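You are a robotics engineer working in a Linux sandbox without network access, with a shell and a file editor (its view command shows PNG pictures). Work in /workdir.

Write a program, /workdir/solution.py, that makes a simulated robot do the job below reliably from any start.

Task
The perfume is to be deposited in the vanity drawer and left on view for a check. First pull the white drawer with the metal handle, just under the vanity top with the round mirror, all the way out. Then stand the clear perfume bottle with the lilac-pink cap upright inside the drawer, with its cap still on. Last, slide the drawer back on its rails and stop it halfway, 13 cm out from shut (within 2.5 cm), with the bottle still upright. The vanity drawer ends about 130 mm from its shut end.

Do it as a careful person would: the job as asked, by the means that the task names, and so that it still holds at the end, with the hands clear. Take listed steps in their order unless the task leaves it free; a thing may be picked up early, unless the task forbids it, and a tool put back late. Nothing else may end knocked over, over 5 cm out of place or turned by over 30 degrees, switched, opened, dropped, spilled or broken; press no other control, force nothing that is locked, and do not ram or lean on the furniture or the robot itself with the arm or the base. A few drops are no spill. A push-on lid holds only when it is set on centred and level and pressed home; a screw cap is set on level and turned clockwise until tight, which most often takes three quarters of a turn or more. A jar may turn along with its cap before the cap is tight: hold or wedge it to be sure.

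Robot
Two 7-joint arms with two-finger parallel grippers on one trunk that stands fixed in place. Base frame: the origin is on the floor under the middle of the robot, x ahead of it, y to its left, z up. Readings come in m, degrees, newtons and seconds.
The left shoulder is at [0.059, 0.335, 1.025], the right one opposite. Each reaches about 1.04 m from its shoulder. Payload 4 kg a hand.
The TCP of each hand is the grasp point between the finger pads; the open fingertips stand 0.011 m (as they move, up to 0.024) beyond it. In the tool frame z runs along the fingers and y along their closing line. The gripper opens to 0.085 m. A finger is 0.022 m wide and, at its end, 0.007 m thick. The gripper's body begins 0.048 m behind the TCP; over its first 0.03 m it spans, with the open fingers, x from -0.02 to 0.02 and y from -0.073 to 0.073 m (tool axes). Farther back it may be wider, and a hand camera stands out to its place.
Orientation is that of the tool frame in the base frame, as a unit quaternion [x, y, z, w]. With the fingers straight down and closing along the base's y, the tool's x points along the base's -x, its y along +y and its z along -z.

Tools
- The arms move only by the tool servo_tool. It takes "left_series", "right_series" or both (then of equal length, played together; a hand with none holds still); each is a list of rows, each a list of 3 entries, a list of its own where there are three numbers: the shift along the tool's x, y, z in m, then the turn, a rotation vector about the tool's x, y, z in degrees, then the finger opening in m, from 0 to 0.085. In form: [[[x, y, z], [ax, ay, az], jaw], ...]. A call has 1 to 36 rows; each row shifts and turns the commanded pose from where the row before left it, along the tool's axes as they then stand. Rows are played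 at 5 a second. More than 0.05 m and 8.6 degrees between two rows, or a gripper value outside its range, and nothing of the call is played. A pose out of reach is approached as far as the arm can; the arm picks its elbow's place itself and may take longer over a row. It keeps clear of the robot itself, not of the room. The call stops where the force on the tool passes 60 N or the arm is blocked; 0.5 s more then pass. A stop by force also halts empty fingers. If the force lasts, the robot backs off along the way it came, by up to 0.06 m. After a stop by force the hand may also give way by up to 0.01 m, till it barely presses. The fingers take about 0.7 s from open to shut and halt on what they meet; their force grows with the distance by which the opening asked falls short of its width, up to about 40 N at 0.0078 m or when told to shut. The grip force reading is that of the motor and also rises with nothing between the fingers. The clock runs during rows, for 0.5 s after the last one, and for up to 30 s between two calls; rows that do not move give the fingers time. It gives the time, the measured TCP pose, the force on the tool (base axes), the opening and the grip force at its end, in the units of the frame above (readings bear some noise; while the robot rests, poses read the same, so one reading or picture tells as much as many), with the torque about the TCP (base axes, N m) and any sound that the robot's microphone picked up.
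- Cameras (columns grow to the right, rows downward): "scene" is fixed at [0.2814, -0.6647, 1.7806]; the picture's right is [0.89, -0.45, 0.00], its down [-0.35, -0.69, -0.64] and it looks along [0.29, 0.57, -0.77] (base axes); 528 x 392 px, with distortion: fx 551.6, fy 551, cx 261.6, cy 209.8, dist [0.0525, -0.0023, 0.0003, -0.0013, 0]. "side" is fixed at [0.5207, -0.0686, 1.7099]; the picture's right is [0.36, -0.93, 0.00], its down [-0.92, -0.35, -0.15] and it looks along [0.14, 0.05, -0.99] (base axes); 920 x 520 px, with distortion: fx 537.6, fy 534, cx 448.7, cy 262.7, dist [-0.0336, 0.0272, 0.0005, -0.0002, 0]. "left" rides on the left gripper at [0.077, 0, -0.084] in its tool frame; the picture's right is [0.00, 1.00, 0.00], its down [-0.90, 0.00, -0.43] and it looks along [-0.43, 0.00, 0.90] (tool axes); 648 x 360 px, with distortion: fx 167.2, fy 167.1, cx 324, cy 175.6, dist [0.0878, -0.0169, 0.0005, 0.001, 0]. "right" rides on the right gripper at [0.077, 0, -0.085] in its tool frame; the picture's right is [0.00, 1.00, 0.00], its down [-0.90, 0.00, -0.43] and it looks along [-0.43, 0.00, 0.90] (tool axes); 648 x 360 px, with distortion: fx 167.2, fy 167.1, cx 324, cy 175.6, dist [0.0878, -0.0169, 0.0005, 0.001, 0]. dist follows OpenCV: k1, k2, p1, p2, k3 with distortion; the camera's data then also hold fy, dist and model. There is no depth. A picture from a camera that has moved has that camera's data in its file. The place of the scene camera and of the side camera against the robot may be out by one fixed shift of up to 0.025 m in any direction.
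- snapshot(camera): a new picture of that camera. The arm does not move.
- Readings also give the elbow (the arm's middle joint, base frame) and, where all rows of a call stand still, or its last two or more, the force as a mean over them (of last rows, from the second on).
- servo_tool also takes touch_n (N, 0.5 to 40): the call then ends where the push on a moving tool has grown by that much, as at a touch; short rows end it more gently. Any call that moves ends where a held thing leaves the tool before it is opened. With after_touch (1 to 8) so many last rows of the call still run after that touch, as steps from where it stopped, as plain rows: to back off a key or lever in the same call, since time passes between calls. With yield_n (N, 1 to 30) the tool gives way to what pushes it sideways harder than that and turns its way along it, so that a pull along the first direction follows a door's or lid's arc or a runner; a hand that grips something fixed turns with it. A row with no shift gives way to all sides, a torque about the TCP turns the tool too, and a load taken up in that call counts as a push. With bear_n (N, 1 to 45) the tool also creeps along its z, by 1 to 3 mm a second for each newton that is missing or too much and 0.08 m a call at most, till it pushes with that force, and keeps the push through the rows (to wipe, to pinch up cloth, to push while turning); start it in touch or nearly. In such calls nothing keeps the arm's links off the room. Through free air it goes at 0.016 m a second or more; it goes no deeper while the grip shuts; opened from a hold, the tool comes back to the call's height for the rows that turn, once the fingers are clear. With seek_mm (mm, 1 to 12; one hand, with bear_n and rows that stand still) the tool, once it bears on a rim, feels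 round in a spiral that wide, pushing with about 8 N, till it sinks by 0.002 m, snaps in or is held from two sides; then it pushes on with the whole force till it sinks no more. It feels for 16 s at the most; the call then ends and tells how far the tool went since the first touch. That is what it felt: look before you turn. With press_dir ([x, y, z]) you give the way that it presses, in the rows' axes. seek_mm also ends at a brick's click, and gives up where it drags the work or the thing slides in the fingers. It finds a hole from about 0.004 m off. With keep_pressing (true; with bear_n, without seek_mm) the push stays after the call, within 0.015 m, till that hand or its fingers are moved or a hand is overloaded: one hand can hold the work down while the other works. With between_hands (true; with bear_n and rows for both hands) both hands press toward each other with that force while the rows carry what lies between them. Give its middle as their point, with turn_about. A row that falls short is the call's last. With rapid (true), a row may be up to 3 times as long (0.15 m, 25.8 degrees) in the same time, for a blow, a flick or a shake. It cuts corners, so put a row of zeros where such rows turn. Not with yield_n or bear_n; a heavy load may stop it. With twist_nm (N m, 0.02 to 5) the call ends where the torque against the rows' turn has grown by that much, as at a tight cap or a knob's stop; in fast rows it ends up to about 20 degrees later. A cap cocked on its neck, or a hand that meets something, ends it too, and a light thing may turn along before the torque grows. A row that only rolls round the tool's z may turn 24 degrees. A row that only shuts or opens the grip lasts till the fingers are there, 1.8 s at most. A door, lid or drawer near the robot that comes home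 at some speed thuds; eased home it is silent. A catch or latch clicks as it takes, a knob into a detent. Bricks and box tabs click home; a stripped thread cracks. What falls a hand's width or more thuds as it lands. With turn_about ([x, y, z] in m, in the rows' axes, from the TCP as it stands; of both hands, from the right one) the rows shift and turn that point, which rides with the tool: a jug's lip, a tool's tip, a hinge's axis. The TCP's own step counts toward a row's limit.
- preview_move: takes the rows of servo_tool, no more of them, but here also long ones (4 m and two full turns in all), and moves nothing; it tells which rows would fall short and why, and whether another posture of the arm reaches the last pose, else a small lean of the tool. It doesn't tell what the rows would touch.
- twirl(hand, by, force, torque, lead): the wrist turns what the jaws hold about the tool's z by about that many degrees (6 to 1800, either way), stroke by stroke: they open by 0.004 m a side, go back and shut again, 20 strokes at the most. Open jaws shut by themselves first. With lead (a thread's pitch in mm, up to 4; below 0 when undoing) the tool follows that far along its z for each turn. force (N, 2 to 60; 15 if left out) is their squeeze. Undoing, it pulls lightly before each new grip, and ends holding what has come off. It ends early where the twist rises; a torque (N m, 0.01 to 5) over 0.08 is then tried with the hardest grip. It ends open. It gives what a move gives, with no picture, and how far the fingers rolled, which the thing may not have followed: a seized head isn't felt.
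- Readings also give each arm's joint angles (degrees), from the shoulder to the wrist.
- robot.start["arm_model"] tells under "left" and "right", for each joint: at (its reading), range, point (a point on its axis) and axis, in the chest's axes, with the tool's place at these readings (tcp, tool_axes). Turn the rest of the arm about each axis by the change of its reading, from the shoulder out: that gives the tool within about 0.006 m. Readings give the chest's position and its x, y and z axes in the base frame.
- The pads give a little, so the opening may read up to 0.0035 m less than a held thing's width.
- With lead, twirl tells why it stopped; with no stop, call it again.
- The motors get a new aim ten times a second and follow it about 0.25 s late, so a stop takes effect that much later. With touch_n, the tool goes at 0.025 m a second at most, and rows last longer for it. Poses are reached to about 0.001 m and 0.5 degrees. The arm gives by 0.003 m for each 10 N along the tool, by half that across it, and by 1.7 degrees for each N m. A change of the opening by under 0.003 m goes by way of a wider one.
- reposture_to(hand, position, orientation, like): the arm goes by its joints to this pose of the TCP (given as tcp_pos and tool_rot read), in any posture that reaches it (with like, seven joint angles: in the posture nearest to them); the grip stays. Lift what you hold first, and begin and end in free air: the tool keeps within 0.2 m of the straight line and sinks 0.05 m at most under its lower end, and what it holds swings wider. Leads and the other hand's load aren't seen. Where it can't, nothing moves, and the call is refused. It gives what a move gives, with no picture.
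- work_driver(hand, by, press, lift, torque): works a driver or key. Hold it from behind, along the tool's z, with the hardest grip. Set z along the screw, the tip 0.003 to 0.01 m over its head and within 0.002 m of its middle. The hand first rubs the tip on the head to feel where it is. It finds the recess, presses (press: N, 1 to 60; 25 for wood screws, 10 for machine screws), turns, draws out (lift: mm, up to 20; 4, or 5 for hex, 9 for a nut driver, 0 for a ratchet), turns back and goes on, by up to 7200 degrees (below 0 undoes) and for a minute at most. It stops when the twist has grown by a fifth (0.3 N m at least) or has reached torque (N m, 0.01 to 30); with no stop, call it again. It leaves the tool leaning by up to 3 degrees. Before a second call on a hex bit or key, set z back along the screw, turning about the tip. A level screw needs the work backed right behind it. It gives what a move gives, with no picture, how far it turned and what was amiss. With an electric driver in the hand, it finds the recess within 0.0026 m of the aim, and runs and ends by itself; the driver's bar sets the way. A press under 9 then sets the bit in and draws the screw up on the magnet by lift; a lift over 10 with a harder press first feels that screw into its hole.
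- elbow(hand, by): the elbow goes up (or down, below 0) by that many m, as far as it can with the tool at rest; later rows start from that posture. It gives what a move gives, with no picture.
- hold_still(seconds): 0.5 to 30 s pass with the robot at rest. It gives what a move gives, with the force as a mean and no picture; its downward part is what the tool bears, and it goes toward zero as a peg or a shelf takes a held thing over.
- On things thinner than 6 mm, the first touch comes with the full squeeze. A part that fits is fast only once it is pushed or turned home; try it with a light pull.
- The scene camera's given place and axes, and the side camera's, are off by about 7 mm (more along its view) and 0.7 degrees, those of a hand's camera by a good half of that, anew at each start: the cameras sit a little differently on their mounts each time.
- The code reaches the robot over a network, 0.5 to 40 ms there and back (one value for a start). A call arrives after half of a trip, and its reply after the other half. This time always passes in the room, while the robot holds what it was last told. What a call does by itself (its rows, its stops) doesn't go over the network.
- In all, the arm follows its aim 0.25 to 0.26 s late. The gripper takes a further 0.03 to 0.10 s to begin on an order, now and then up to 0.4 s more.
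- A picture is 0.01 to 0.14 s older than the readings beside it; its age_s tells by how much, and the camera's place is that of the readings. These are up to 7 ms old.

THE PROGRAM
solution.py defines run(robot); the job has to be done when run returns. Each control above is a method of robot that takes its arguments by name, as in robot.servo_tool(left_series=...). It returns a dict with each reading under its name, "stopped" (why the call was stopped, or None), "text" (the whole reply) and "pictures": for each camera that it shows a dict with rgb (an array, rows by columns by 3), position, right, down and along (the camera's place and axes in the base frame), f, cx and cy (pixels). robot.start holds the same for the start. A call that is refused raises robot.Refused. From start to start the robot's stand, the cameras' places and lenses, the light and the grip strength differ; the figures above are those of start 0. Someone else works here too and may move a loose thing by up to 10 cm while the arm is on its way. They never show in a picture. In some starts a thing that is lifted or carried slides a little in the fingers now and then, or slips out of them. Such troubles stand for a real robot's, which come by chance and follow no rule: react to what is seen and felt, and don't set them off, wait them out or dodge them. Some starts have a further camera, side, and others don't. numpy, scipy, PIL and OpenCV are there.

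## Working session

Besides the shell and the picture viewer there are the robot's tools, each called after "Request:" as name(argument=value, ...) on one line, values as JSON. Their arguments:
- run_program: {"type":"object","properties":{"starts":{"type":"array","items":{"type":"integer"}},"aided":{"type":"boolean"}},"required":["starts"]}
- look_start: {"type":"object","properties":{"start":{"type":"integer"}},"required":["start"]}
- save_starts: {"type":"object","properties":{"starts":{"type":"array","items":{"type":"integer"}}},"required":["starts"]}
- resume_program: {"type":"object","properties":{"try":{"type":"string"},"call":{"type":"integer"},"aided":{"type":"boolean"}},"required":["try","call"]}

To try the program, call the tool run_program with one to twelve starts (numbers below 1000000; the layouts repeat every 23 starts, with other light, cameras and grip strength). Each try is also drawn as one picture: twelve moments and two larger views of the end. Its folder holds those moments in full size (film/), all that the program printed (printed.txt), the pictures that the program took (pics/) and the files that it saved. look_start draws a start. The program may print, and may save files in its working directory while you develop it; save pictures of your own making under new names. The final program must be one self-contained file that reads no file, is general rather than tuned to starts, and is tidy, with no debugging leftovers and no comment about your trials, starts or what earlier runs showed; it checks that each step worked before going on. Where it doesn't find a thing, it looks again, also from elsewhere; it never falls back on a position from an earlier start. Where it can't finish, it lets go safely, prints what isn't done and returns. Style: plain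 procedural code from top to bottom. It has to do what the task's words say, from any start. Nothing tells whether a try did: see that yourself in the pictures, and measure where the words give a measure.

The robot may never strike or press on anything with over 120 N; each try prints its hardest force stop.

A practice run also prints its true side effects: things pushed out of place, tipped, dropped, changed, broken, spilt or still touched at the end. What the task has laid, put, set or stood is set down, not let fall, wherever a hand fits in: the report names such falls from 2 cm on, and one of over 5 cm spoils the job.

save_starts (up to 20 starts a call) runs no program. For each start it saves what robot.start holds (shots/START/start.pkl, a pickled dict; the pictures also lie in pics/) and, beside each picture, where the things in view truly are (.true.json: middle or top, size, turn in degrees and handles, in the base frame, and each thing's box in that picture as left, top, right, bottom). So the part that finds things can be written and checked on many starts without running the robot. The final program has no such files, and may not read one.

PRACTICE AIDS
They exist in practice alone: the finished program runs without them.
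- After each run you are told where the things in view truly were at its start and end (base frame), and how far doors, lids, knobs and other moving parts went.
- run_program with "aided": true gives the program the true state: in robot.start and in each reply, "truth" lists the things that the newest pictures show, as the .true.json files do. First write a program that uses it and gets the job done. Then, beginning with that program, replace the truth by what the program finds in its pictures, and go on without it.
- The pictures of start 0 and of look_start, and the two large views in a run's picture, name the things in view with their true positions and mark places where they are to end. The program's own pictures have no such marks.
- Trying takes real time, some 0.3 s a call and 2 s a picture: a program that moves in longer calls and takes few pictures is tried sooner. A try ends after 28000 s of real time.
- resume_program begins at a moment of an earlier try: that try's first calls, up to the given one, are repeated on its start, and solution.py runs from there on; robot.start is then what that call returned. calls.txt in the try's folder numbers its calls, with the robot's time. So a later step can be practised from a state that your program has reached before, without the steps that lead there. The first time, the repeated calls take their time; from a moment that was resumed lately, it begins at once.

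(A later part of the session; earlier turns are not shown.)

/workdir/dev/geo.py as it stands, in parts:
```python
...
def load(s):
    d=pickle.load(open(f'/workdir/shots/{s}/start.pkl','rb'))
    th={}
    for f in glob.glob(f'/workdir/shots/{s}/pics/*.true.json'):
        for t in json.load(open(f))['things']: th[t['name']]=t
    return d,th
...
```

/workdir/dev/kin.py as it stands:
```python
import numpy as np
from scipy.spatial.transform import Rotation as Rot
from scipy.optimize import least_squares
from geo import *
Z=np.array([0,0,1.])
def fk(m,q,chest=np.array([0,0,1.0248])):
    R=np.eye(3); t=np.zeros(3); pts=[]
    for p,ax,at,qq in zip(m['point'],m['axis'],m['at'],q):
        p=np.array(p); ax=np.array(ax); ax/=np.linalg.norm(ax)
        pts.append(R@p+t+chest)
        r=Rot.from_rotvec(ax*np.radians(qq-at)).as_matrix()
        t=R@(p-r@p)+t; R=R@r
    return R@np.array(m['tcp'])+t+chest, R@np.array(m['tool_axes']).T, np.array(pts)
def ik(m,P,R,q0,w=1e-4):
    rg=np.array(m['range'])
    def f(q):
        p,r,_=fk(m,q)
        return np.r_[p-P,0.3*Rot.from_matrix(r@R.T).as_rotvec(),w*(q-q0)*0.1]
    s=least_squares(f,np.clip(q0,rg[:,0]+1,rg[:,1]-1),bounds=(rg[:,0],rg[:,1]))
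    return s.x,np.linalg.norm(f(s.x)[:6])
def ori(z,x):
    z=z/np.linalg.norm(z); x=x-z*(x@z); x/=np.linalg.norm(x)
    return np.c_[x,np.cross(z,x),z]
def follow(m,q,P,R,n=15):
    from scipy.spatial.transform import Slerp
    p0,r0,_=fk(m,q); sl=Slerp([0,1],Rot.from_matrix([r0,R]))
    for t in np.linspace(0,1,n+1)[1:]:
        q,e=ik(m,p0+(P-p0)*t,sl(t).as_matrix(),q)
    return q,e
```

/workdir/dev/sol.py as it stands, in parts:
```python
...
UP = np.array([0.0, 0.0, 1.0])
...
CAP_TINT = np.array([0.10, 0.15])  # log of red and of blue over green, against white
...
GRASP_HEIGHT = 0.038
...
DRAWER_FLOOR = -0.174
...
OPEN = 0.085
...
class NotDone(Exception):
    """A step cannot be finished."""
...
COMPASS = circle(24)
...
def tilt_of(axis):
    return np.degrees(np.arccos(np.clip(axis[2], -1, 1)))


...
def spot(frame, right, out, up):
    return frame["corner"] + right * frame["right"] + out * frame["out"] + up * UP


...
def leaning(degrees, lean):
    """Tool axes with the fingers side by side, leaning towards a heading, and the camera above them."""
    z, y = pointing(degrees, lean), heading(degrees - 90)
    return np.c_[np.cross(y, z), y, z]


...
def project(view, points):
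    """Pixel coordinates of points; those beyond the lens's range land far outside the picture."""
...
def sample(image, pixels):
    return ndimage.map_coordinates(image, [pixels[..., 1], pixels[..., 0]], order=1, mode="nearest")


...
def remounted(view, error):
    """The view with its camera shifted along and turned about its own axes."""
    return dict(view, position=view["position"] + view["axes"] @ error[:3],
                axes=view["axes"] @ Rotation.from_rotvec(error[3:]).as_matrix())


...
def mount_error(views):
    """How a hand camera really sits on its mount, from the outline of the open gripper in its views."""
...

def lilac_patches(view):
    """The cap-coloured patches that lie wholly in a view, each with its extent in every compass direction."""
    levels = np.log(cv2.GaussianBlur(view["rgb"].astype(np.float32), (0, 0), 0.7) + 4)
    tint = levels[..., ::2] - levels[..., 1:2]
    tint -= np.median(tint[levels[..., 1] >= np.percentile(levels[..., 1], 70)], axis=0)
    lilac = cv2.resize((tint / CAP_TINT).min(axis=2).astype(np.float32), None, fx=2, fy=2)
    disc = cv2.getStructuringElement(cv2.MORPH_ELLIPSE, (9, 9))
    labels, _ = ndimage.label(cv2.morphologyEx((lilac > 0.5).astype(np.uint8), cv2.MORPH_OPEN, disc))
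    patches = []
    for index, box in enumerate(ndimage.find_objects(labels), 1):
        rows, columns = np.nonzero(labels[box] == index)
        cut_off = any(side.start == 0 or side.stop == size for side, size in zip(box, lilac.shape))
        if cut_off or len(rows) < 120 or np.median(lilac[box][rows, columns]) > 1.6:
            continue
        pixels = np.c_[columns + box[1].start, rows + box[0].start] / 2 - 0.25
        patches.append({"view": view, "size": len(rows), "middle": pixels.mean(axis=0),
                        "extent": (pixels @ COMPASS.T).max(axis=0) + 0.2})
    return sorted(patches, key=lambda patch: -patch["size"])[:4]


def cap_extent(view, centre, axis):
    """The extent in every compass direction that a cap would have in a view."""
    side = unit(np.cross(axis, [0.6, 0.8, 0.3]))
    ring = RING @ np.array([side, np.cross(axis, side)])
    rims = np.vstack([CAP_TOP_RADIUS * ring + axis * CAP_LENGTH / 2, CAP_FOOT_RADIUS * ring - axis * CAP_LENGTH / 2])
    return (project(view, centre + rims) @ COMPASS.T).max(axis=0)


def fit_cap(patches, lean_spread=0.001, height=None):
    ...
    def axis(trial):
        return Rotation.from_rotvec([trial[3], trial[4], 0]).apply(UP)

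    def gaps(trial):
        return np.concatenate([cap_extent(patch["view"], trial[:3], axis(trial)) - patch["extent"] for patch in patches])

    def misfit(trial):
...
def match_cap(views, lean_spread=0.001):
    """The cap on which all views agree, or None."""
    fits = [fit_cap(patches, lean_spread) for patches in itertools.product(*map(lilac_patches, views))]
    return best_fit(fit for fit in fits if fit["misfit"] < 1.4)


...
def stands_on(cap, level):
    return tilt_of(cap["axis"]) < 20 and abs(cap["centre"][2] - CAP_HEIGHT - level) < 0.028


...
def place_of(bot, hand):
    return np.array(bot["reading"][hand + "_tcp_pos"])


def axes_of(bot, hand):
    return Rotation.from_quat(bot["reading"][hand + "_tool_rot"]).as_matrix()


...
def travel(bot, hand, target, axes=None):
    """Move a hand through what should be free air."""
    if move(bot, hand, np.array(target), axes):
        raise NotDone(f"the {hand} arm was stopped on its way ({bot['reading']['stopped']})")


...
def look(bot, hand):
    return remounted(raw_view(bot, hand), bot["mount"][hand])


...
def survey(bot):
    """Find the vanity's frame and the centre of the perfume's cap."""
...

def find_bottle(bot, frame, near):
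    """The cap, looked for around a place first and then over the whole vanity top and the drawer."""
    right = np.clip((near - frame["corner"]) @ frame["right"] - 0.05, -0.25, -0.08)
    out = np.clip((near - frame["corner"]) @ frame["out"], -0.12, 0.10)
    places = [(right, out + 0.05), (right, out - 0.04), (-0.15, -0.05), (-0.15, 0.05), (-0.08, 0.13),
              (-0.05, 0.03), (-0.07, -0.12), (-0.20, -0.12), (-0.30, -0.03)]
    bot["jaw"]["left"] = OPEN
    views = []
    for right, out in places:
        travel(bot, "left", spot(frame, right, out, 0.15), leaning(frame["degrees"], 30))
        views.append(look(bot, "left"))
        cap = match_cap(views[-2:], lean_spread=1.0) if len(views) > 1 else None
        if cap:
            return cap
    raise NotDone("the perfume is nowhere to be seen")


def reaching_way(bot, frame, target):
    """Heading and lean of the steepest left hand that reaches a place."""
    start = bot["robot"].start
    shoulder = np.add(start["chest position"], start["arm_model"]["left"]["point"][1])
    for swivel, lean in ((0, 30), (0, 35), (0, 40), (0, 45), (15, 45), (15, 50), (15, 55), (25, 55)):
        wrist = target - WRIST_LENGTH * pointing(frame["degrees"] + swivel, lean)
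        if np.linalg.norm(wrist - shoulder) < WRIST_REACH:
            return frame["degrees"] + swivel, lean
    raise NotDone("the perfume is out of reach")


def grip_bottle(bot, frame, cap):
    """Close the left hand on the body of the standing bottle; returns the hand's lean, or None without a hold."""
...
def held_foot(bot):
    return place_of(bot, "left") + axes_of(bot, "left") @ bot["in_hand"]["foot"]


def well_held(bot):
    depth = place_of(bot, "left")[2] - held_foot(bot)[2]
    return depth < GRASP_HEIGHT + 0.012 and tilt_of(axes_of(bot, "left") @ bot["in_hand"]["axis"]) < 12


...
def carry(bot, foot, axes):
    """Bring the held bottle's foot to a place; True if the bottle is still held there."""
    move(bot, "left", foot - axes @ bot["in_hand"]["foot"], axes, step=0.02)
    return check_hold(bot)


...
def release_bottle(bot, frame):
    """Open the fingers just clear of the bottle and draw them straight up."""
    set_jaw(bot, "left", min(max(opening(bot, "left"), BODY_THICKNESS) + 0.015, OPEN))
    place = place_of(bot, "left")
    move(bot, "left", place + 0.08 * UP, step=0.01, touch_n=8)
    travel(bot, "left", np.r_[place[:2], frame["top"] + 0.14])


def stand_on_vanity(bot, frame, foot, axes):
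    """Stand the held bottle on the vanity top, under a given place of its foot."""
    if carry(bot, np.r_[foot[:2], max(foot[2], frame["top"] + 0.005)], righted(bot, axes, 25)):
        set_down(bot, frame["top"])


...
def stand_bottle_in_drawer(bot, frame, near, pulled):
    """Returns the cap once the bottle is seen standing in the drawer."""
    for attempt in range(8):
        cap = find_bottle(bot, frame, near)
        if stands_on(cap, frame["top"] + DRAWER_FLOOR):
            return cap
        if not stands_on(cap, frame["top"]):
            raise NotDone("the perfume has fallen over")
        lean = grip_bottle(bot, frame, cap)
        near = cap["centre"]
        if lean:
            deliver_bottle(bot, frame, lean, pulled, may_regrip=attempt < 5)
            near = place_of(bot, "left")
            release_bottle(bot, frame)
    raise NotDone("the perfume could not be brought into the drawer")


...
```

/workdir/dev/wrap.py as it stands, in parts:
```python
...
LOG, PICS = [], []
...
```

```bash
cd /workdir && cat dev/pm.py; cat dev/tv.py; python dev/pm.py runs/011_start100/pics.pkl 47 49 51 58
```

```text
import pickle,sys,numpy as np,cv2
P=pickle.load(open(sys.argv[1],'rb')); names=sys.argv[2:]
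ims=[]
for i,(n,c,p,r) in enumerate(P):
    if names and n not in names and str(i) not in names: continue
    im=p['rgb'][:,:,::-1].astype(float); im=np.clip(im*220/np.percentile(im,98),0,255).astype('u1')
    im=cv2.resize(im,(648,360)) if im.shape[1]!=648 else im
    cv2.putText(im,f'{i} {n}',(5,20),0,0.7,(0,255,255),2); ims.append(im)
cols=3 if len(ims)>4 else 2
while len(ims)%cols: ims.append(ims[0]*0)
cv2.imwrite('/workdir/dev/m1.png',np.vstack([np.hstack(ims[i:i+cols]) for i in range(0,len(ims),cols)]))
import per, data, sys, time, pickle, numpy as np, cv2
from per import *
np.set_printoptions(precision=4,suppress=True,linewidth=170)
RUNS=['006_start0','006_start1','006_start2','006_start24']+['007_start%d'%i for i in (0,3,4,5,6,7,8,9)]
def toview(p,r,c):
    return dict(p,position=np.array(p['position']),axes=np.c_[p['right'],p['down'],p['along']],tool=(np.array(r[c+'_tcp_pos']),Rotation.from_quat(r[c+'_tool_rot']).as_matrix()),truth=r.get('truth'),r=r)
def views(run,raw=False):
    P=pickle.load(open(f'/workdir/runs/{run}/pics.pkl','rb')) if raw else data.runpics(run)
    return {(n if n!='start' else c):toview(p,r,c) for n,c,p,r in P if c in('left','right')}
def tcap(v,name='perfume cap'):
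    t=[t for t in v['truth'] or [] if t['name']==name]; return (np.array(t[0]['centre']),t[0]['tilt']) if t else (np.full(3,np.nan),0)
def rec(run):
    import re
    P=pickle.load(open(f'/workdir/runs/{run}/pics.pkl','rb')); V={int(n):dict(toview(p,r,c),cam=c) for n,c,p,r in P}
    E={h:mount_error([v for n,v in V.items() if v['cam']==h and v['r'][h+'_opening']>0.084][:3]) for h in ('left','right') if any(v['cam']==h for v in V.values())}
    return {n:remounted(v,E[v['cam']]) for n,v in V.items()}
```

View /workdir/dev/m1.png

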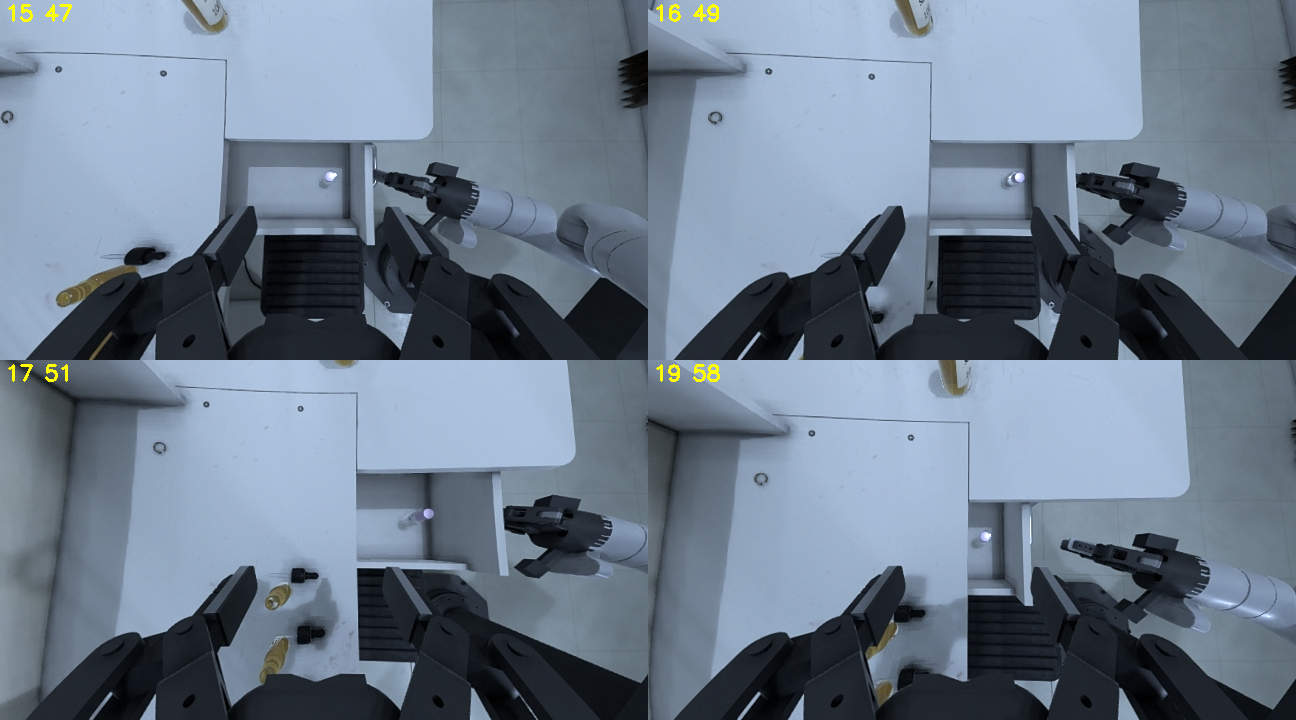

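View /workdir/runs/011_start101/film.png

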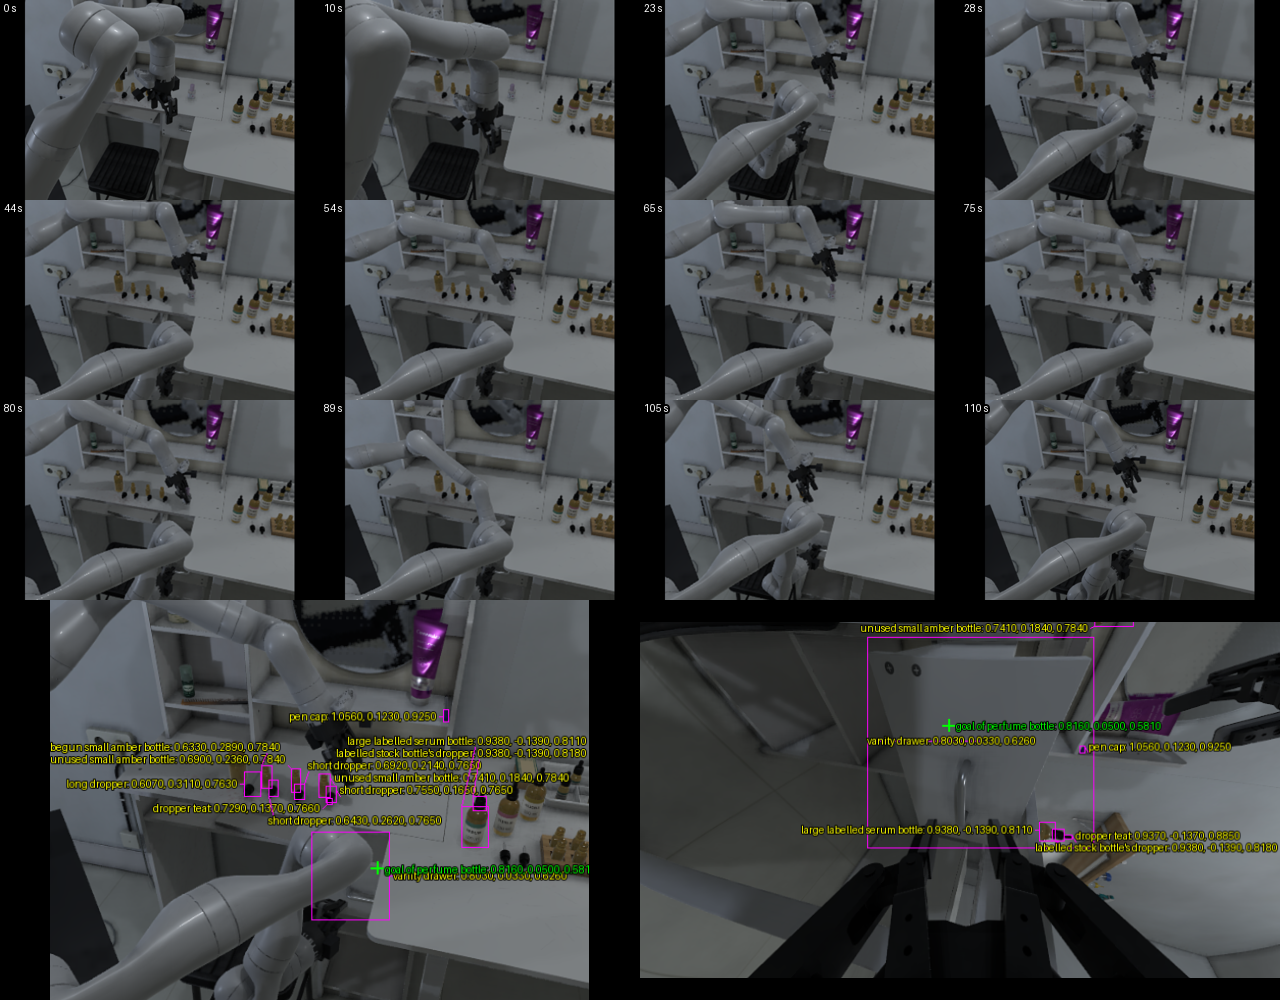

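```bash
cd /workdir/dev && cat > z1.py <<'E'
import pickle,numpy as np,cv2,sys
import sol
from sol import *
def toview(p,r,c):
    return dict(p,position=np.array(p['position']),axes=np.c_[p['right'],p['down'],p['along']],tool=(np.array(r[c+'_tcp_pos']),Rotation.from_quat(r[c+'_tool_rot']).as_matrix()),r=r)
def rec(run):
    P=pickle.load(open(f'/workdir/runs/{run}/pics.pkl','rb')); V={int(n):dict(toview(p,r,c),cam=c) for n,c,p,r in P}
    E={h:mount_error([v for n,v in V.items() if v['cam']==h and v['r'][h+'_opening']>0.084][:3]) for h in ('left','right') if any(v['cam']==h for v in V.values())}
    return {n:remounted(v,E[v['cam']]) for n,v in V.items()}
if __name__=='__main__':
    V=rec('011_start100')
    tiles=[]
    for n,c in ((47,[.6105,.001,.650]),(49,[.6105,.001,.650]),(51,[.6105,.001,.650]),(56,[.7025,.093,.650]),(58,[.7025,.093,.650])):
        v=V[n]; px=project(v,np.array(c)); x,y=px.round().astype(int)
        print(n,px,[(p['size'],p['middle'].round(1)) for p in lilac_patches(v)], v['rgb'][y,x], v['rgb'][y-14,x])
        t=cv2.resize(v['rgb'][y-16:y+16,x-16:x+16,::-1],None,fx=8,fy=8,interpolation=cv2.INTER_NEAREST)
        tiles.append(t)
    cv2.imwrite('m2.png',np.hstack(tiles))
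E
python z1.py; for s in 101 108 109; do echo == $s; grep -nE "held_foot|well_held|grip_bottle |match_cap|set_down" /workdir/runs/011_start$s/log.txt | cut -c1-150 | grep -v snap; done
```

```text
47 [328.84965921 176.59483307] [] [193 199 252] [ 81  92 105]
49 [369.38777224 177.32387222] [(166, array([372.8, 177.9]))] [213 221 255] [ 78  88 100]
51 [423.12130868 154.89412969] [(621, array([424.7, 154.2]))] [ 81  83 117] [56 65 73]
56 [297.15036464 178.44462946] [(315, array([295.6, 178. ]))] [147 153 200] [ 85  95 108]
58 [336.37330653 176.77139308] [(222, array([335.4, 176.6]))] [163 169 220] [73 83 95]
== 101
9:> match_cap {'centre': [0.8612, 0.0953, 0.823], 'axis': [-0.0, -0.0, 1.0], 'misfit': 0.3155}
14:> match_cap {'centre': [0.8601, 0.0951, 0.8239], 'axis': [0.0, -0.0, 1.0], 'misfit': 0.4114}
36:> match_cap {'centre': [0.8597, 0.0949, 0.8245], 'axis': [0.0015, 0.0135, 0.9999], 'misfit': 0.3152}
46:> grip_bottle 30
47:> held_foot [0.8596, 0.0958, 0.7546]
50:> held_foot [0.8592, 0.0941, 0.7641]
51:> well_held False
52:> held_foot [0.8592, 0.0941, 0.7641]
53:> well_held False
54:> held_foot [0.8592, 0.0941, 0.7641]
57:> held_foot [0.8589, 0.0944, 0.7658]
58:37 t59.9 l set_down/stand_on_vanity/deliver_bottle/ p[0.8602, 0.0968, 0.8151] F[-0.1, 1.1, 0.2] T[0.03, 0.01, -0.01] o0.0274 g35.8 stopped in row 4
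60:> held_foot [0.8574, 0.0953, 0.7613]
68:> match_cap {'centre': [0.8603, 0.0956, 0.8239], 'axis': [-0.0006, 0.0162, 0.9999], 'misfit': 0.2396}
78:> grip_bottle 30
79:> held_foot [0.8609, 0.0966, 0.7549]
82:> held_foot [0.8624, 0.0965, 0.7867]
83:> well_held True
86:> held_foot [0.7968, 0.0488, 0.783]
87:> well_held True
92:> held_foot [0.6501, -0.1015, 0.6404]
93:60 t88.8 l set_down/deliver_bottle/stand_bottle_in_ p[0.6479, -0.1026, 0.646] F[-0.8, -1.0, 0.6] T[-0.01, 0.05, 0.0] o0.0272 g36.2 stopped in row 1
95:> held_foot [0.648, -0.1032, 0.5799]
103:> match_cap {'centre': [0.6496, -0.1045, 0.652], 'axis': [0.0362, 0.0539, 0.9979], 'misfit': 0.1797}
111:> match_cap {'centre': [0.7407, -0.0128, 0.6509], 'axis': [0.0047, -0.0068, 1.0], 'misfit': 0.1559}
== 108
9:> match_cap {'centre': [0.8248, 0.2025, 0.8255], 'axis': [-0.0, -0.0, 1.0], 'misfit': 0.4889}
14:> match_cap {'centre': [0.8236, 0.2003, 0.8271], 'axis': [-0.0, -0.0, 1.0], 'misfit': 0.8232}
36:> match_cap {'centre': [0.8249, 0.2004, 0.8231], 'axis': [0.0243, 0.0226, 0.9994], 'misfit': 0.6304}
46:> grip_bottle 30
47:> held_foot [0.8253, 0.2011, 0.7575]
50:> held_foot [0.8333, 0.1918, 0.7498]
51:> well_held False
52:> held_foot [0.8333, 0.1918, 0.7498]
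53:> well_held False
54:> held_foot [0.8333, 0.1918, 0.7498]
57:> held_foot [0.8358, 0.1908, 0.7506]
58:37 t61.6 l set_down/stand_on_vanity/deliver_bottle/ p[0.8393, 0.1885, 0.8235] F[0.5, 0.2, 0.7] T[0.03, 0.01, 0.02] o0.0273 g35.5 stopped in row 4 (
60:> held_foot [0.8366, 0.1909, 0.7418]
68:> match_cap {'centre': [0.8293, 0.1956, 0.8269], 'axis': [0.0133, 0.0247, 0.9996], 'misfit': 0.9239}
78:> grip_bottle 30
79:> held_foot [0.8292, 0.1967, 0.7578]
82:> held_foot [0.8282, 0.197, 0.7865]
83:> well_held True
86:> held_foot [0.7624, 0.1536, 0.787]
87:> well_held True
92:> held_foot [0.6119, 0.011, 0.6625]
93:60 t92.8 l set_down/deliver_bottle/stand_bottle_in_ p[0.6116, 0.0048, 0.6234] F[-0.5, 0.2, 0.9] T[0.02, 0.02, -0.01] o0.0264 g36.1 stopped in row 2
95:> held_foot [0.6121, 0.014, 0.5782]
103:> match_cap {'centre': [0.6115, 0.0128, 0.6495], 'axis': [0.0659, 0.0923, 0.9936], 'misfit': 0.3313}
111:> match_cap {'centre': [0.7031, 0.1032, 0.6471], 'axis': [-0.0161, 0.0444, 0.9989], 'misfit': 0.172}
== 109
9:> match_cap {'centre': [0.8249, 0.2013, 0.8229], 'axis': [-0.0, 0.0, 1.0], 'misfit': 0.3014}
14:> match_cap {'centre': [0.8247, 0.2019, 0.8226], 'axis': [-0.0001, 0.0, 1.0], 'misfit': 0.3391}
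36:> match_cap {'centre': [0.8244, 0.2009, 0.8224], 'axis': [0.0228, 0.0177, 0.9996], 'misfit': 0.3388}
46:> grip_bottle 30
47:> held_foot [0.8247, 0.2016, 0.7537]
50:> held_foot [0.8236, 0.1996, 0.7579]
51:> well_held False
52:> held_foot [0.8236, 0.1996, 0.7579]
53:> well_held False
54:> held_foot [0.8236, 0.1996, 0.7579]
57:> held_foot [0.8231, 0.1988, 0.7593]
58:37 t63.0 l set_down/stand_on_vanity/deliver_bottle/ p[0.825, 0.2013, 0.8181] F[-0.1, -0.1, 0.3] T[-0.03, -0.01, 0.01] o0.0273 g22.4 stopped in row 
60:> held_foot [0.8234, 0.1996, 0.7555]
68:> match_cap {'centre': [0.8255, 0.2, 0.8217], 'axis': [0.0193, 0.0307, 0.9993], 'misfit': 0.3698}
78:> grip_bottle 30
79:> held_foot [0.8246, 0.2012, 0.7535]
82:> held_foot [0.8259, 0.2016, 0.786]
83:> well_held True
86:> held_foot [0.7609, 0.1535, 0.7841]
87:> well_held True
92:> held_foot [0.6075, 0.0044, 0.6695]
93:60 t93.8 l set_down/deliver_bottle/stand_bottle_in_ p[0.6101, 0.0037, 0.6179] F[-0.7, -0.1, -0.5] T[0.04, 0.02, -0.02] o0.0262 g21.9 stopped in row
95:> held_foot [0.6114, 0.0034, 0.5818]
103:> match_cap {'centre': [0.6106, 0.0025, 0.6529], 'axis': [-0.004, 0.0594, 0.9982], 'misfit': 0.249}
111:> match_cap {'centre': [0.7016, 0.0937, 0.6478], 'axis': [0.0045, -0.0044, 1.0], 'misfit': 0.1867}
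```

View /workdir/dev/m2.png

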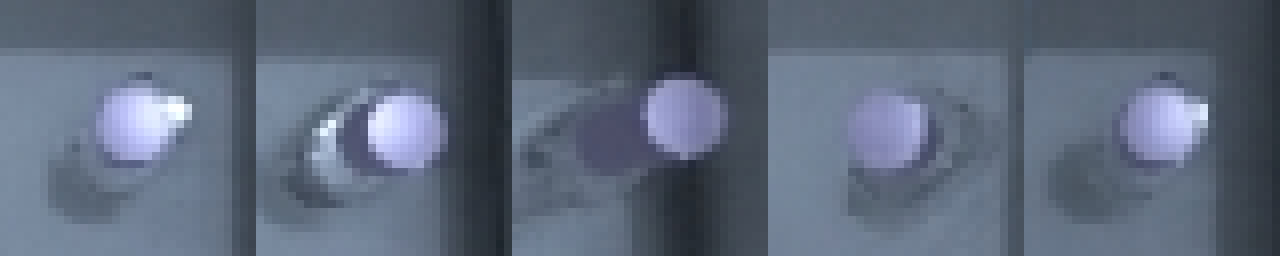

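```bash
cd /workdir && python - <<'E'
import glob,re,numpy as np,ast
for f in sorted(glob.glob('runs/01[01]_start*/log.txt')):
    out=[]
    for l in open(f):
        if l.startswith('> match_cap'):
            d=ast.literal_eval(l[12:])
            out.append('None' if d is None else f"{d['misfit']:.2f}/{np.degrees(np.arccos(min(1,d['axis'][2]))):.0f}/{1000*d['centre'][2]:.0f}")
    print(f[5:-8],' '.join(out))
E
```

```text
Traceback (most recent call last):
  File "<stdin>", line 7, in <module>
TypeError: list indices must be integers or slices, not str
```

```bash
cd /workdir && python - <<'E'
import glob,re,numpy as np,ast
for f in sorted(glob.glob('runs/011_start*/log.txt')):
    out=[]
    for l in open(f):
        if l.startswith('> match_cap'):
            d=ast.literal_eval(l[12:])
            out.append('None' if d is None else f"{d['misfit']:.2f}/{np.degrees(np.arccos(min(1,d['axis'][2]))):.0f}/{1000*d['centre'][2]:.0f}")
    print(f[5:-8],' '.join(out))
E
ls runs/*/pics.pkl | wc -l
```

```text
011_start100 0.35/0/824 0.45/0/823 0.83/3/821 None 1.38/12/640 0.59/4/640
011_start101 0.32/0/823 0.41/0/824 0.32/1/824 0.24/1/824 0.18/4/652 0.16/0/651
011_start102 0.28/0/824 0.59/0/827 0.90/4/819 0.87/7/661 0.67/9/634
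011_start103 0.29/0/824 0.37/0/825 0.30/2/825 0.22/5/648 0.17/1/649
011_start104 0.32/0/826 0.37/0/824 0.22/1/823 0.24/3/654 0.17/1/647
011_start105 0.41/0/824 0.59/0/823 0.36/1/824 0.34/4/656 0.26/1/647
011_start106 0.33/0/824 0.35/0/824 0.28/1/824 0.25/3/651 0.17/1/648
011_start107 0.29/0/824 0.44/0/824 0.21/1/822 0.19/4/652 0.23/1/647
011_start108 0.49/0/826 0.82/0/827 0.63/2/823 0.92/2/827 0.33/6/650 0.17/3/647
011_start109 0.30/0/823 0.34/0/823 0.34/2/822 0.37/2/822 0.25/3/653 0.19/0/648
011_start110 0.35/0/823 0.42/0/824 0.77/2/822 0.43/4/652 0.71/6/633
011_start111 0.89/0/819 0.92/0/821 0.43/2/824 0.32/3/658 0.25/1/645
40
```

```bash
cd /workdir/dev && cat > z2.py <<'E'
from z1 import *
import re
rows=[]
for run in ('011_start102','011_start110','011_start111','011_start108'):
    V=rec(run); ns=[int(l.split()[0]) for l in open(f'/workdir/runs/{run}/log.txt') if 'snap left find_bottle' in l]
    caps=[eval(l[12:]) for l in open(f'/workdir/runs/{run}/log.txt') if l.startswith('> match_cap')]
    tiles=[]
    for n,c in zip(ns[:2]+ns[-4:],[caps[2]]*2+[caps[-2]]*2+[caps[-1]]*2):
        v=V[n]; px=project(v,np.array(c['centre'])); x,y=px.round().astype(int)
        R=24
        t=cv2.resize(v['rgb'][y-R:y+R,x-R:x+R,::-1],None,fx=4.5,fy=4.5,interpolation=cv2.INTER_NEAREST).copy()
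        for p in lilac_patches(v):
            e=p['extent']; pts=[np.linalg.solve(COMPASS[[i,(i+1)%24]],e[[i,(i+1)%24]]) for i in range(24)]
            cv2.polylines(t,[((np.array(pts)-[x-R,y-R]+0.5)*4.5).astype(np.int32)],True,(0,255,0),1)
        tiles.append(t)
    rows.append(np.hstack(tiles))
cv2.imwrite('m2.png',np.vstack(rows))
E
python z2.py
```

```text
(no output)
```

View /workdir/dev/m2.png

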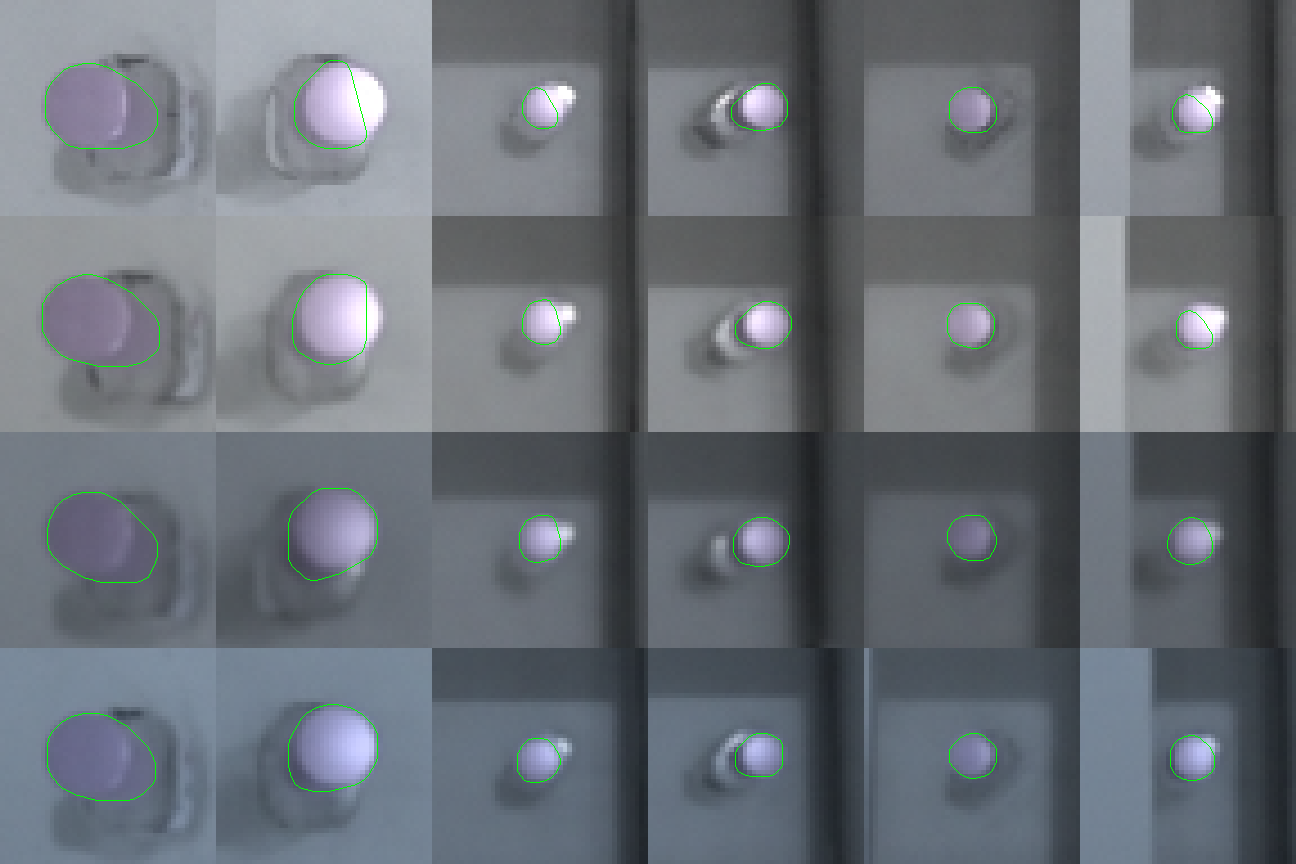

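```bash
cd /workdir/dev && cp sol.py sol_v1.py && python - <<'E'
s=open('sol.py').read()
old=s[s.index('def lilac_patches'):s.index('def cap_extent')]
new='''def lilac_patches(view):
    """The cap-coloured patches that lie wholly in a view.

    Each has its extent in every compass direction, and tells in which of them no glare hides its edge.
    """
    levels = np.log(cv2.GaussianBlur(view["rgb"].astype(np.float32), (0, 0), 0.7) + 4)
    tint = levels[..., ::2] - levels[..., 1:2]
    tint -= np.median(tint[levels[..., 1] >= np.percentile(levels[..., 1], 70)], axis=0)
    lilac = cv2.resize((tint / CAP_TINT).min(axis=2).astype(np.float32), None, fx=2, fy=2)
    glare = ndimage.maximum_filter((view["rgb"].max(axis=2) > 248).astype(float), 3)
    disc = cv2.getStructuringElement(cv2.MORPH_ELLIPSE, (9, 9))
    labels, _ = ndimage.label(cv2.morphologyEx((lilac > 0.5).astype(np.uint8), cv2.MORPH_OPEN, disc))
    patches = []
    for index, box in enumerate(ndimage.find_objects(labels), 1):
        rows, columns = np.nonzero(labels[box] == index)
        cut_off = any(side.start == 0 or side.stop == size for side, size in zip(box, lilac.shape))
        if cut_off or len(rows) < 120 or np.median(lilac[box][rows, columns]) > 1.6:
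            continue
        pixels = np.c_[columns + box[1].start, rows + box[0].start] / 2 - 0.25
        reaches = pixels @ COMPASS.T
        clear = sample(glare, pixels[reaches.argmax(axis=0)]) == 0
        if clear.mean() > 0.3:
            patches.append({"view": view, "size": len(rows), "middle": pixels.mean(axis=0),
                            "extent": reaches.max(axis=0) + 0.2, "clear": clear})
    return sorted(patches, key=lambda patch: -patch["size"])[:4]


'''
s=s.replace(old,new)
s=s.replace('''        return np.concatenate([cap_extent(patch["view"], trial[:3], axis(trial)) - patch["extent"] for patch in patches])
''','''        return np.concatenate([(cap_extent(patch["view"], trial[:3], axis(trial)) - patch["extent"])[patch["clear"]]
                               for patch in patches])
''')
open('sol.py','w').write(s)
E
cat > z3.py <<'E'
import z1, sol, sol_v1, glob, numpy as np, sys
from z1 import rec
from multiprocessing import Pool
def f(run):
    V=rec(run); L=open(f'/workdir/runs/{run}/log.txt').read().split('\n')
    ns=[int(l.split()[0]) for l in L if 'snap left find_bottle' in l]
    sv=[int(l.split()[0]) for l in L if 'snap left look_from' in l]
    res=[]
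    for m in (sol_v1,sol):
        o=[]
        for grp,ls in [(sv[:2],.001),(sv[:3],.001)]+[([a,b],1.0) for a,b in zip(ns,ns[1:]) if b-a==2]:
            d=m.match_cap([V[n] for n in grp],ls)
            o.append('None' if d is None else f"{d['misfit']:.2f}/{m.tilt_of(d['axis']):.0f}/{1000*d['centre'][2]:.0f}")
        res.append(' '.join(o))
    return run,res
if __name__=='__main__':
    runs=[p.split('/')[-2] for p in sorted(glob.glob('/workdir/runs/011_*/pics.pkl'))]
    for run,res in Pool(6).map(f,runs):
        if res[0]!=res[1]: print(run,'\n  old',res[0],'\n  new',res[1])
        else: print(run,'same')
E
OMP_NUM_THREADS=1 python z3.py
```

```text
011_start100 
  old 0.35/0/824 0.45/0/823 0.83/3/821 None 1.38/12/640 0.59/4/640 
  new 0.35/0/824 0.45/0/823 0.83/3/821 None 0.97/10/646 0.44/4/646
011_start101 same
011_start102 
  old 0.33/0/824 0.59/0/827 0.90/4/819 0.87/7/661 0.67/9/634 
  new 0.33/0/824 0.59/0/827 0.34/2/823 0.34/4/658 0.28/2/644
011_start103 
  old 0.28/0/824 0.37/0/825 0.30/2/825 0.22/5/648 0.17/1/649 
  new 0.28/0/824 0.37/0/825 0.30/2/825 0.21/5/648 0.17/1/649
011_start104 same
011_start105 same
011_start106 
  old 0.34/0/824 0.35/0/825 0.28/1/823 0.25/3/651 0.17/1/648 
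  new 0.34/0/824 0.35/0/825 0.28/1/823 0.22/3/650 0.17/1/648
011_start107 same
011_start108 same
011_start109 
  old 0.30/0/823 0.34/0/823 0.34/2/822 0.37/2/822 0.25/3/653 0.19/0/648 
  new 0.30/0/823 0.34/0/823 0.25/1/823 0.23/2/822 0.23/3/653 0.19/0/648
011_start110 
  old 0.34/0/823 0.42/0/824 0.77/2/822 0.43/4/652 0.71/6/633 
  new 0.34/0/823 0.42/0/824 0.60/2/823 0.31/3/651 0.45/6/641
011_start111 same
```

```bash
cd /workdir/dev && python - <<'E'
s=open('sol.py').read()
old=s[s.index('def find_bottle'):s.index('def reaching_way')]
new='''def find_bottle(bot, frame, near):
    """The cap of the standing bottle, looked for around a place first, then all over the top and the drawer."""
    right = np.clip((near - frame["corner"]) @ frame["right"] - 0.09, -0.25, -0.08)
    out = np.clip((near - frame["corner"]) @ frame["out"], -0.10, 0.10)
    places = [(right, out + 0.10), (right, out - 0.03), (-0.20, 0.0), (-0.20, 0.12), (-0.08, 0.13),
              (-0.05, 0.02), (-0.07, -0.12), (-0.20, -0.12), (-0.30, -0.03)]
    bot["jaw"]["left"] = OPEN
    views, trouble = [], "the perfume is nowhere to be seen"
    for right, out in places:
        travel(bot, "left", spot(frame, right, out, 0.15), leaning(frame["degrees"], 30))
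        views.append(look(bot, "left"))
        cap = match_cap(views[-2:], lean_spread=1.0) if len(views) > 1 else None
        if cap and (stands_on(cap, frame["top"]) or stands_on(cap, frame["top"] + DRAWER_FLOOR)):
            return cap
        if cap:
            trouble = "the perfume has fallen over"
    raise NotDone(trouble)


'''
s=s.replace(old,new)
s=s.replace('''        if not stands_on(cap, frame["top"]):
            raise NotDone("the perfume has fallen over")
''','')
open('sol.py','w').write(s)
E
cat > prelude.py <<'E'


# ---- development prelude: the robot first puts the bottle somewhere else ----
CASES = [(0, -0.10, 0), (0.10, 0, 0), (-0.10, 0, 0), (0, 0.095, 0), (0.07, -0.07, 0), (-0.07, -0.07, 0), (0.07, 0.07, 0), (-0.07, 0.07, 0)]
_main = run
class _Later:
    def __init__(s, r, reading): s.r = r; s.start = dict(r.start, **{k: v for k, v in reading.items() if k != 'pictures'}); s.Refused = r.Refused
    def __getattr__(s, n): return getattr(s.r, n)
def run(robot):
    import os
    bot = {"robot": robot, "reading": robot.start, "jaw": {"left": OPEN, "right": OPEN},
           "mount": {}, "open_views": {"left": [], "right": []}, "in_hand": None}
    home = place_of(bot, 'left'), axes_of(bot, 'left')
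    frame, near = survey(bot)
    cap = find_bottle(bot, frame, near)
    seed = int(np.sum(robot.start['pictures']['scene']['rgb'][::16, ::16], dtype=np.int64))
    dr, do, yaw = CASES[CASE % len(CASES)] if CASE is not None else CASES[seed % len(CASES)]
    target = cap['centre'] + dr * frame['right'] + do * frame['out']
    way = max(reaching_way(bot, frame, np.r_[target[:2], frame['top'] + GRASP_HEIGHT]), reaching_way(bot, frame, np.r_[cap['centre'][:2], frame['top'] + GRASP_HEIGHT]), key=lambda w: w[1])
    real = globals()['reaching_way']
    globals()['reaching_way'] = lambda *a: way
    for _ in range(3):
        grip_bottle(bot, frame, cap); axes = axes_of(bot, 'left')
        carry(bot, held_foot(bot) + 0.03 * UP, axes)
        if well_held(bot): break
        stand_on_vanity(bot, frame, held_foot(bot), axes); release_bottle(bot, frame); cap = find_bottle(bot, frame, near)
    globals()['reaching_way'] = real
    stand_on_vanity(bot, frame, np.r_[target[:2], frame['top'] + 0.03], Rotation.from_rotvec(UP * yaw, degrees=True).as_matrix() @ axes)
    release_bottle(bot, frame)
    bot['jaw']['left'] = OPEN
    travel(bot, 'left', (0.55, 0.2, 1.03), leaning(-30, 25))
    print('prelude', (dr, do, yaw), way, np.round(target, 3))
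    LOG.append('=== main')
    _main(_Later(robot, bot['reading']))
CASE = None
E
cat sol.py prelude.py wrap.py > ../solution.py; cd ..; python -c "import ast;ast.parse(open('solution.py').read())"; sed -n 1,60p dev/clr.py
```

```text
from kin import *
def prism(a,b,n=6):
    a,b=np.array(a,float),np.array(b,float); P=[]
    for t in np.linspace(0,1,n):
        x0,x1,y,z=a+(b-a)*t
        P+=[(x,s*y,z) for x in np.linspace(x0,x1,3) for s in (-1,0,1)]
    return P
def handpts(w):
    h=w/2; tip=0.024-0.013*(w/0.085)**2; kn=0.0625+0.0105*w/0.085
    P=prism((-.011,.011,h+.008,tip),(-.011,.011,h+.014,tip-.04))+prism((-.014,.014,h+.03,tip-.042),(-.014,.014,kn,-.065+0.01*w/.085),8)
    P+=prism((-.02,.02,.035,-.048),(-.02,.02,.042,-.095))+prism((-.01,.01,kn,-.06),(-.01,.01,kn-.005,-.082),3)
    P+=prism((-.054,-.03,.016,-.082),(-.054,-.03,.016,-.126))
    P+=prism((.06,.086,.014,-.082),(.06,.096,.014,-.103),3)+prism((.06,.096,.014,-.103),(.04,.075,.014,-.12),3)
    P+=prism((.03,.062,.047,-.13),(.03,.062,.047,-.165),3)+prism((.06,.076,.03,-.13),(.06,.076,.03,-.165),3)
    P+=[(.038*np.cos(t),.038*np.sin(t),z) for t in np.arange(0,6.28,.4) for z in np.arange(-.098,-.3,-.015)]
    return np.array(P)
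BOX=np.array([[[.026,-1,.735],[1,.305,.755]],[[-1,-1,.735],[1,.002,.755]],[[-.133,-.1,.57],[-.121,.222,.685]],[[-.141,.222,.57],[.121,.235,.735]]])
def clear(P):
    d=np.maximum(BOX[:,0]-P[...,None,:],P[...,None,:]-BOX[:,1])
    return (np.linalg.norm(np.maximum(d,0),axis=-1)+np.minimum(d.max(-1),0)).min(-2)
def leanR(yaw,t):
    # frame (u,a,z) is left-handed; the hand is symmetric in y so this does not matter
    f=np.array([np.cos(np.radians(yaw)),np.sin(np.radians(yaw)),0]); t=np.radians(t); return ori(f*np.sin(t)-Z*np.cos(t),f)
if __name__=='__main__':
    np.set_printoptions(precision=4,suppress=True)
    print(clear(handpts(.05)@leanR(45,30).T+[-.045,.16,.626]),clear(handpts(.027)@leanR(45,30).T+[-.045,.16,.626]))
    for gh in (0.035,0.045):
      for t in (10,20,25,30,35,40):
        for A in (0.14,0.165,):
          res=[]
          for yaw in list(range(0,91,15))+[135,180]:
            H=handpts(.042)@leanR(yaw,t).T; best=(-1,0)
            for U in np.arange(-.09,0.011,.0025):
                c=min(clear(H+[U,A,.581+gh+dz]).min() for dz in np.arange(0,.15,.015))
                best=max(best,(c,U))
            res.append('%d:%2.0f(%.0f)'%(yaw,best[0]*1e3,best[1]*1e3))
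          print(gh,t,A,' '.join(res))
```

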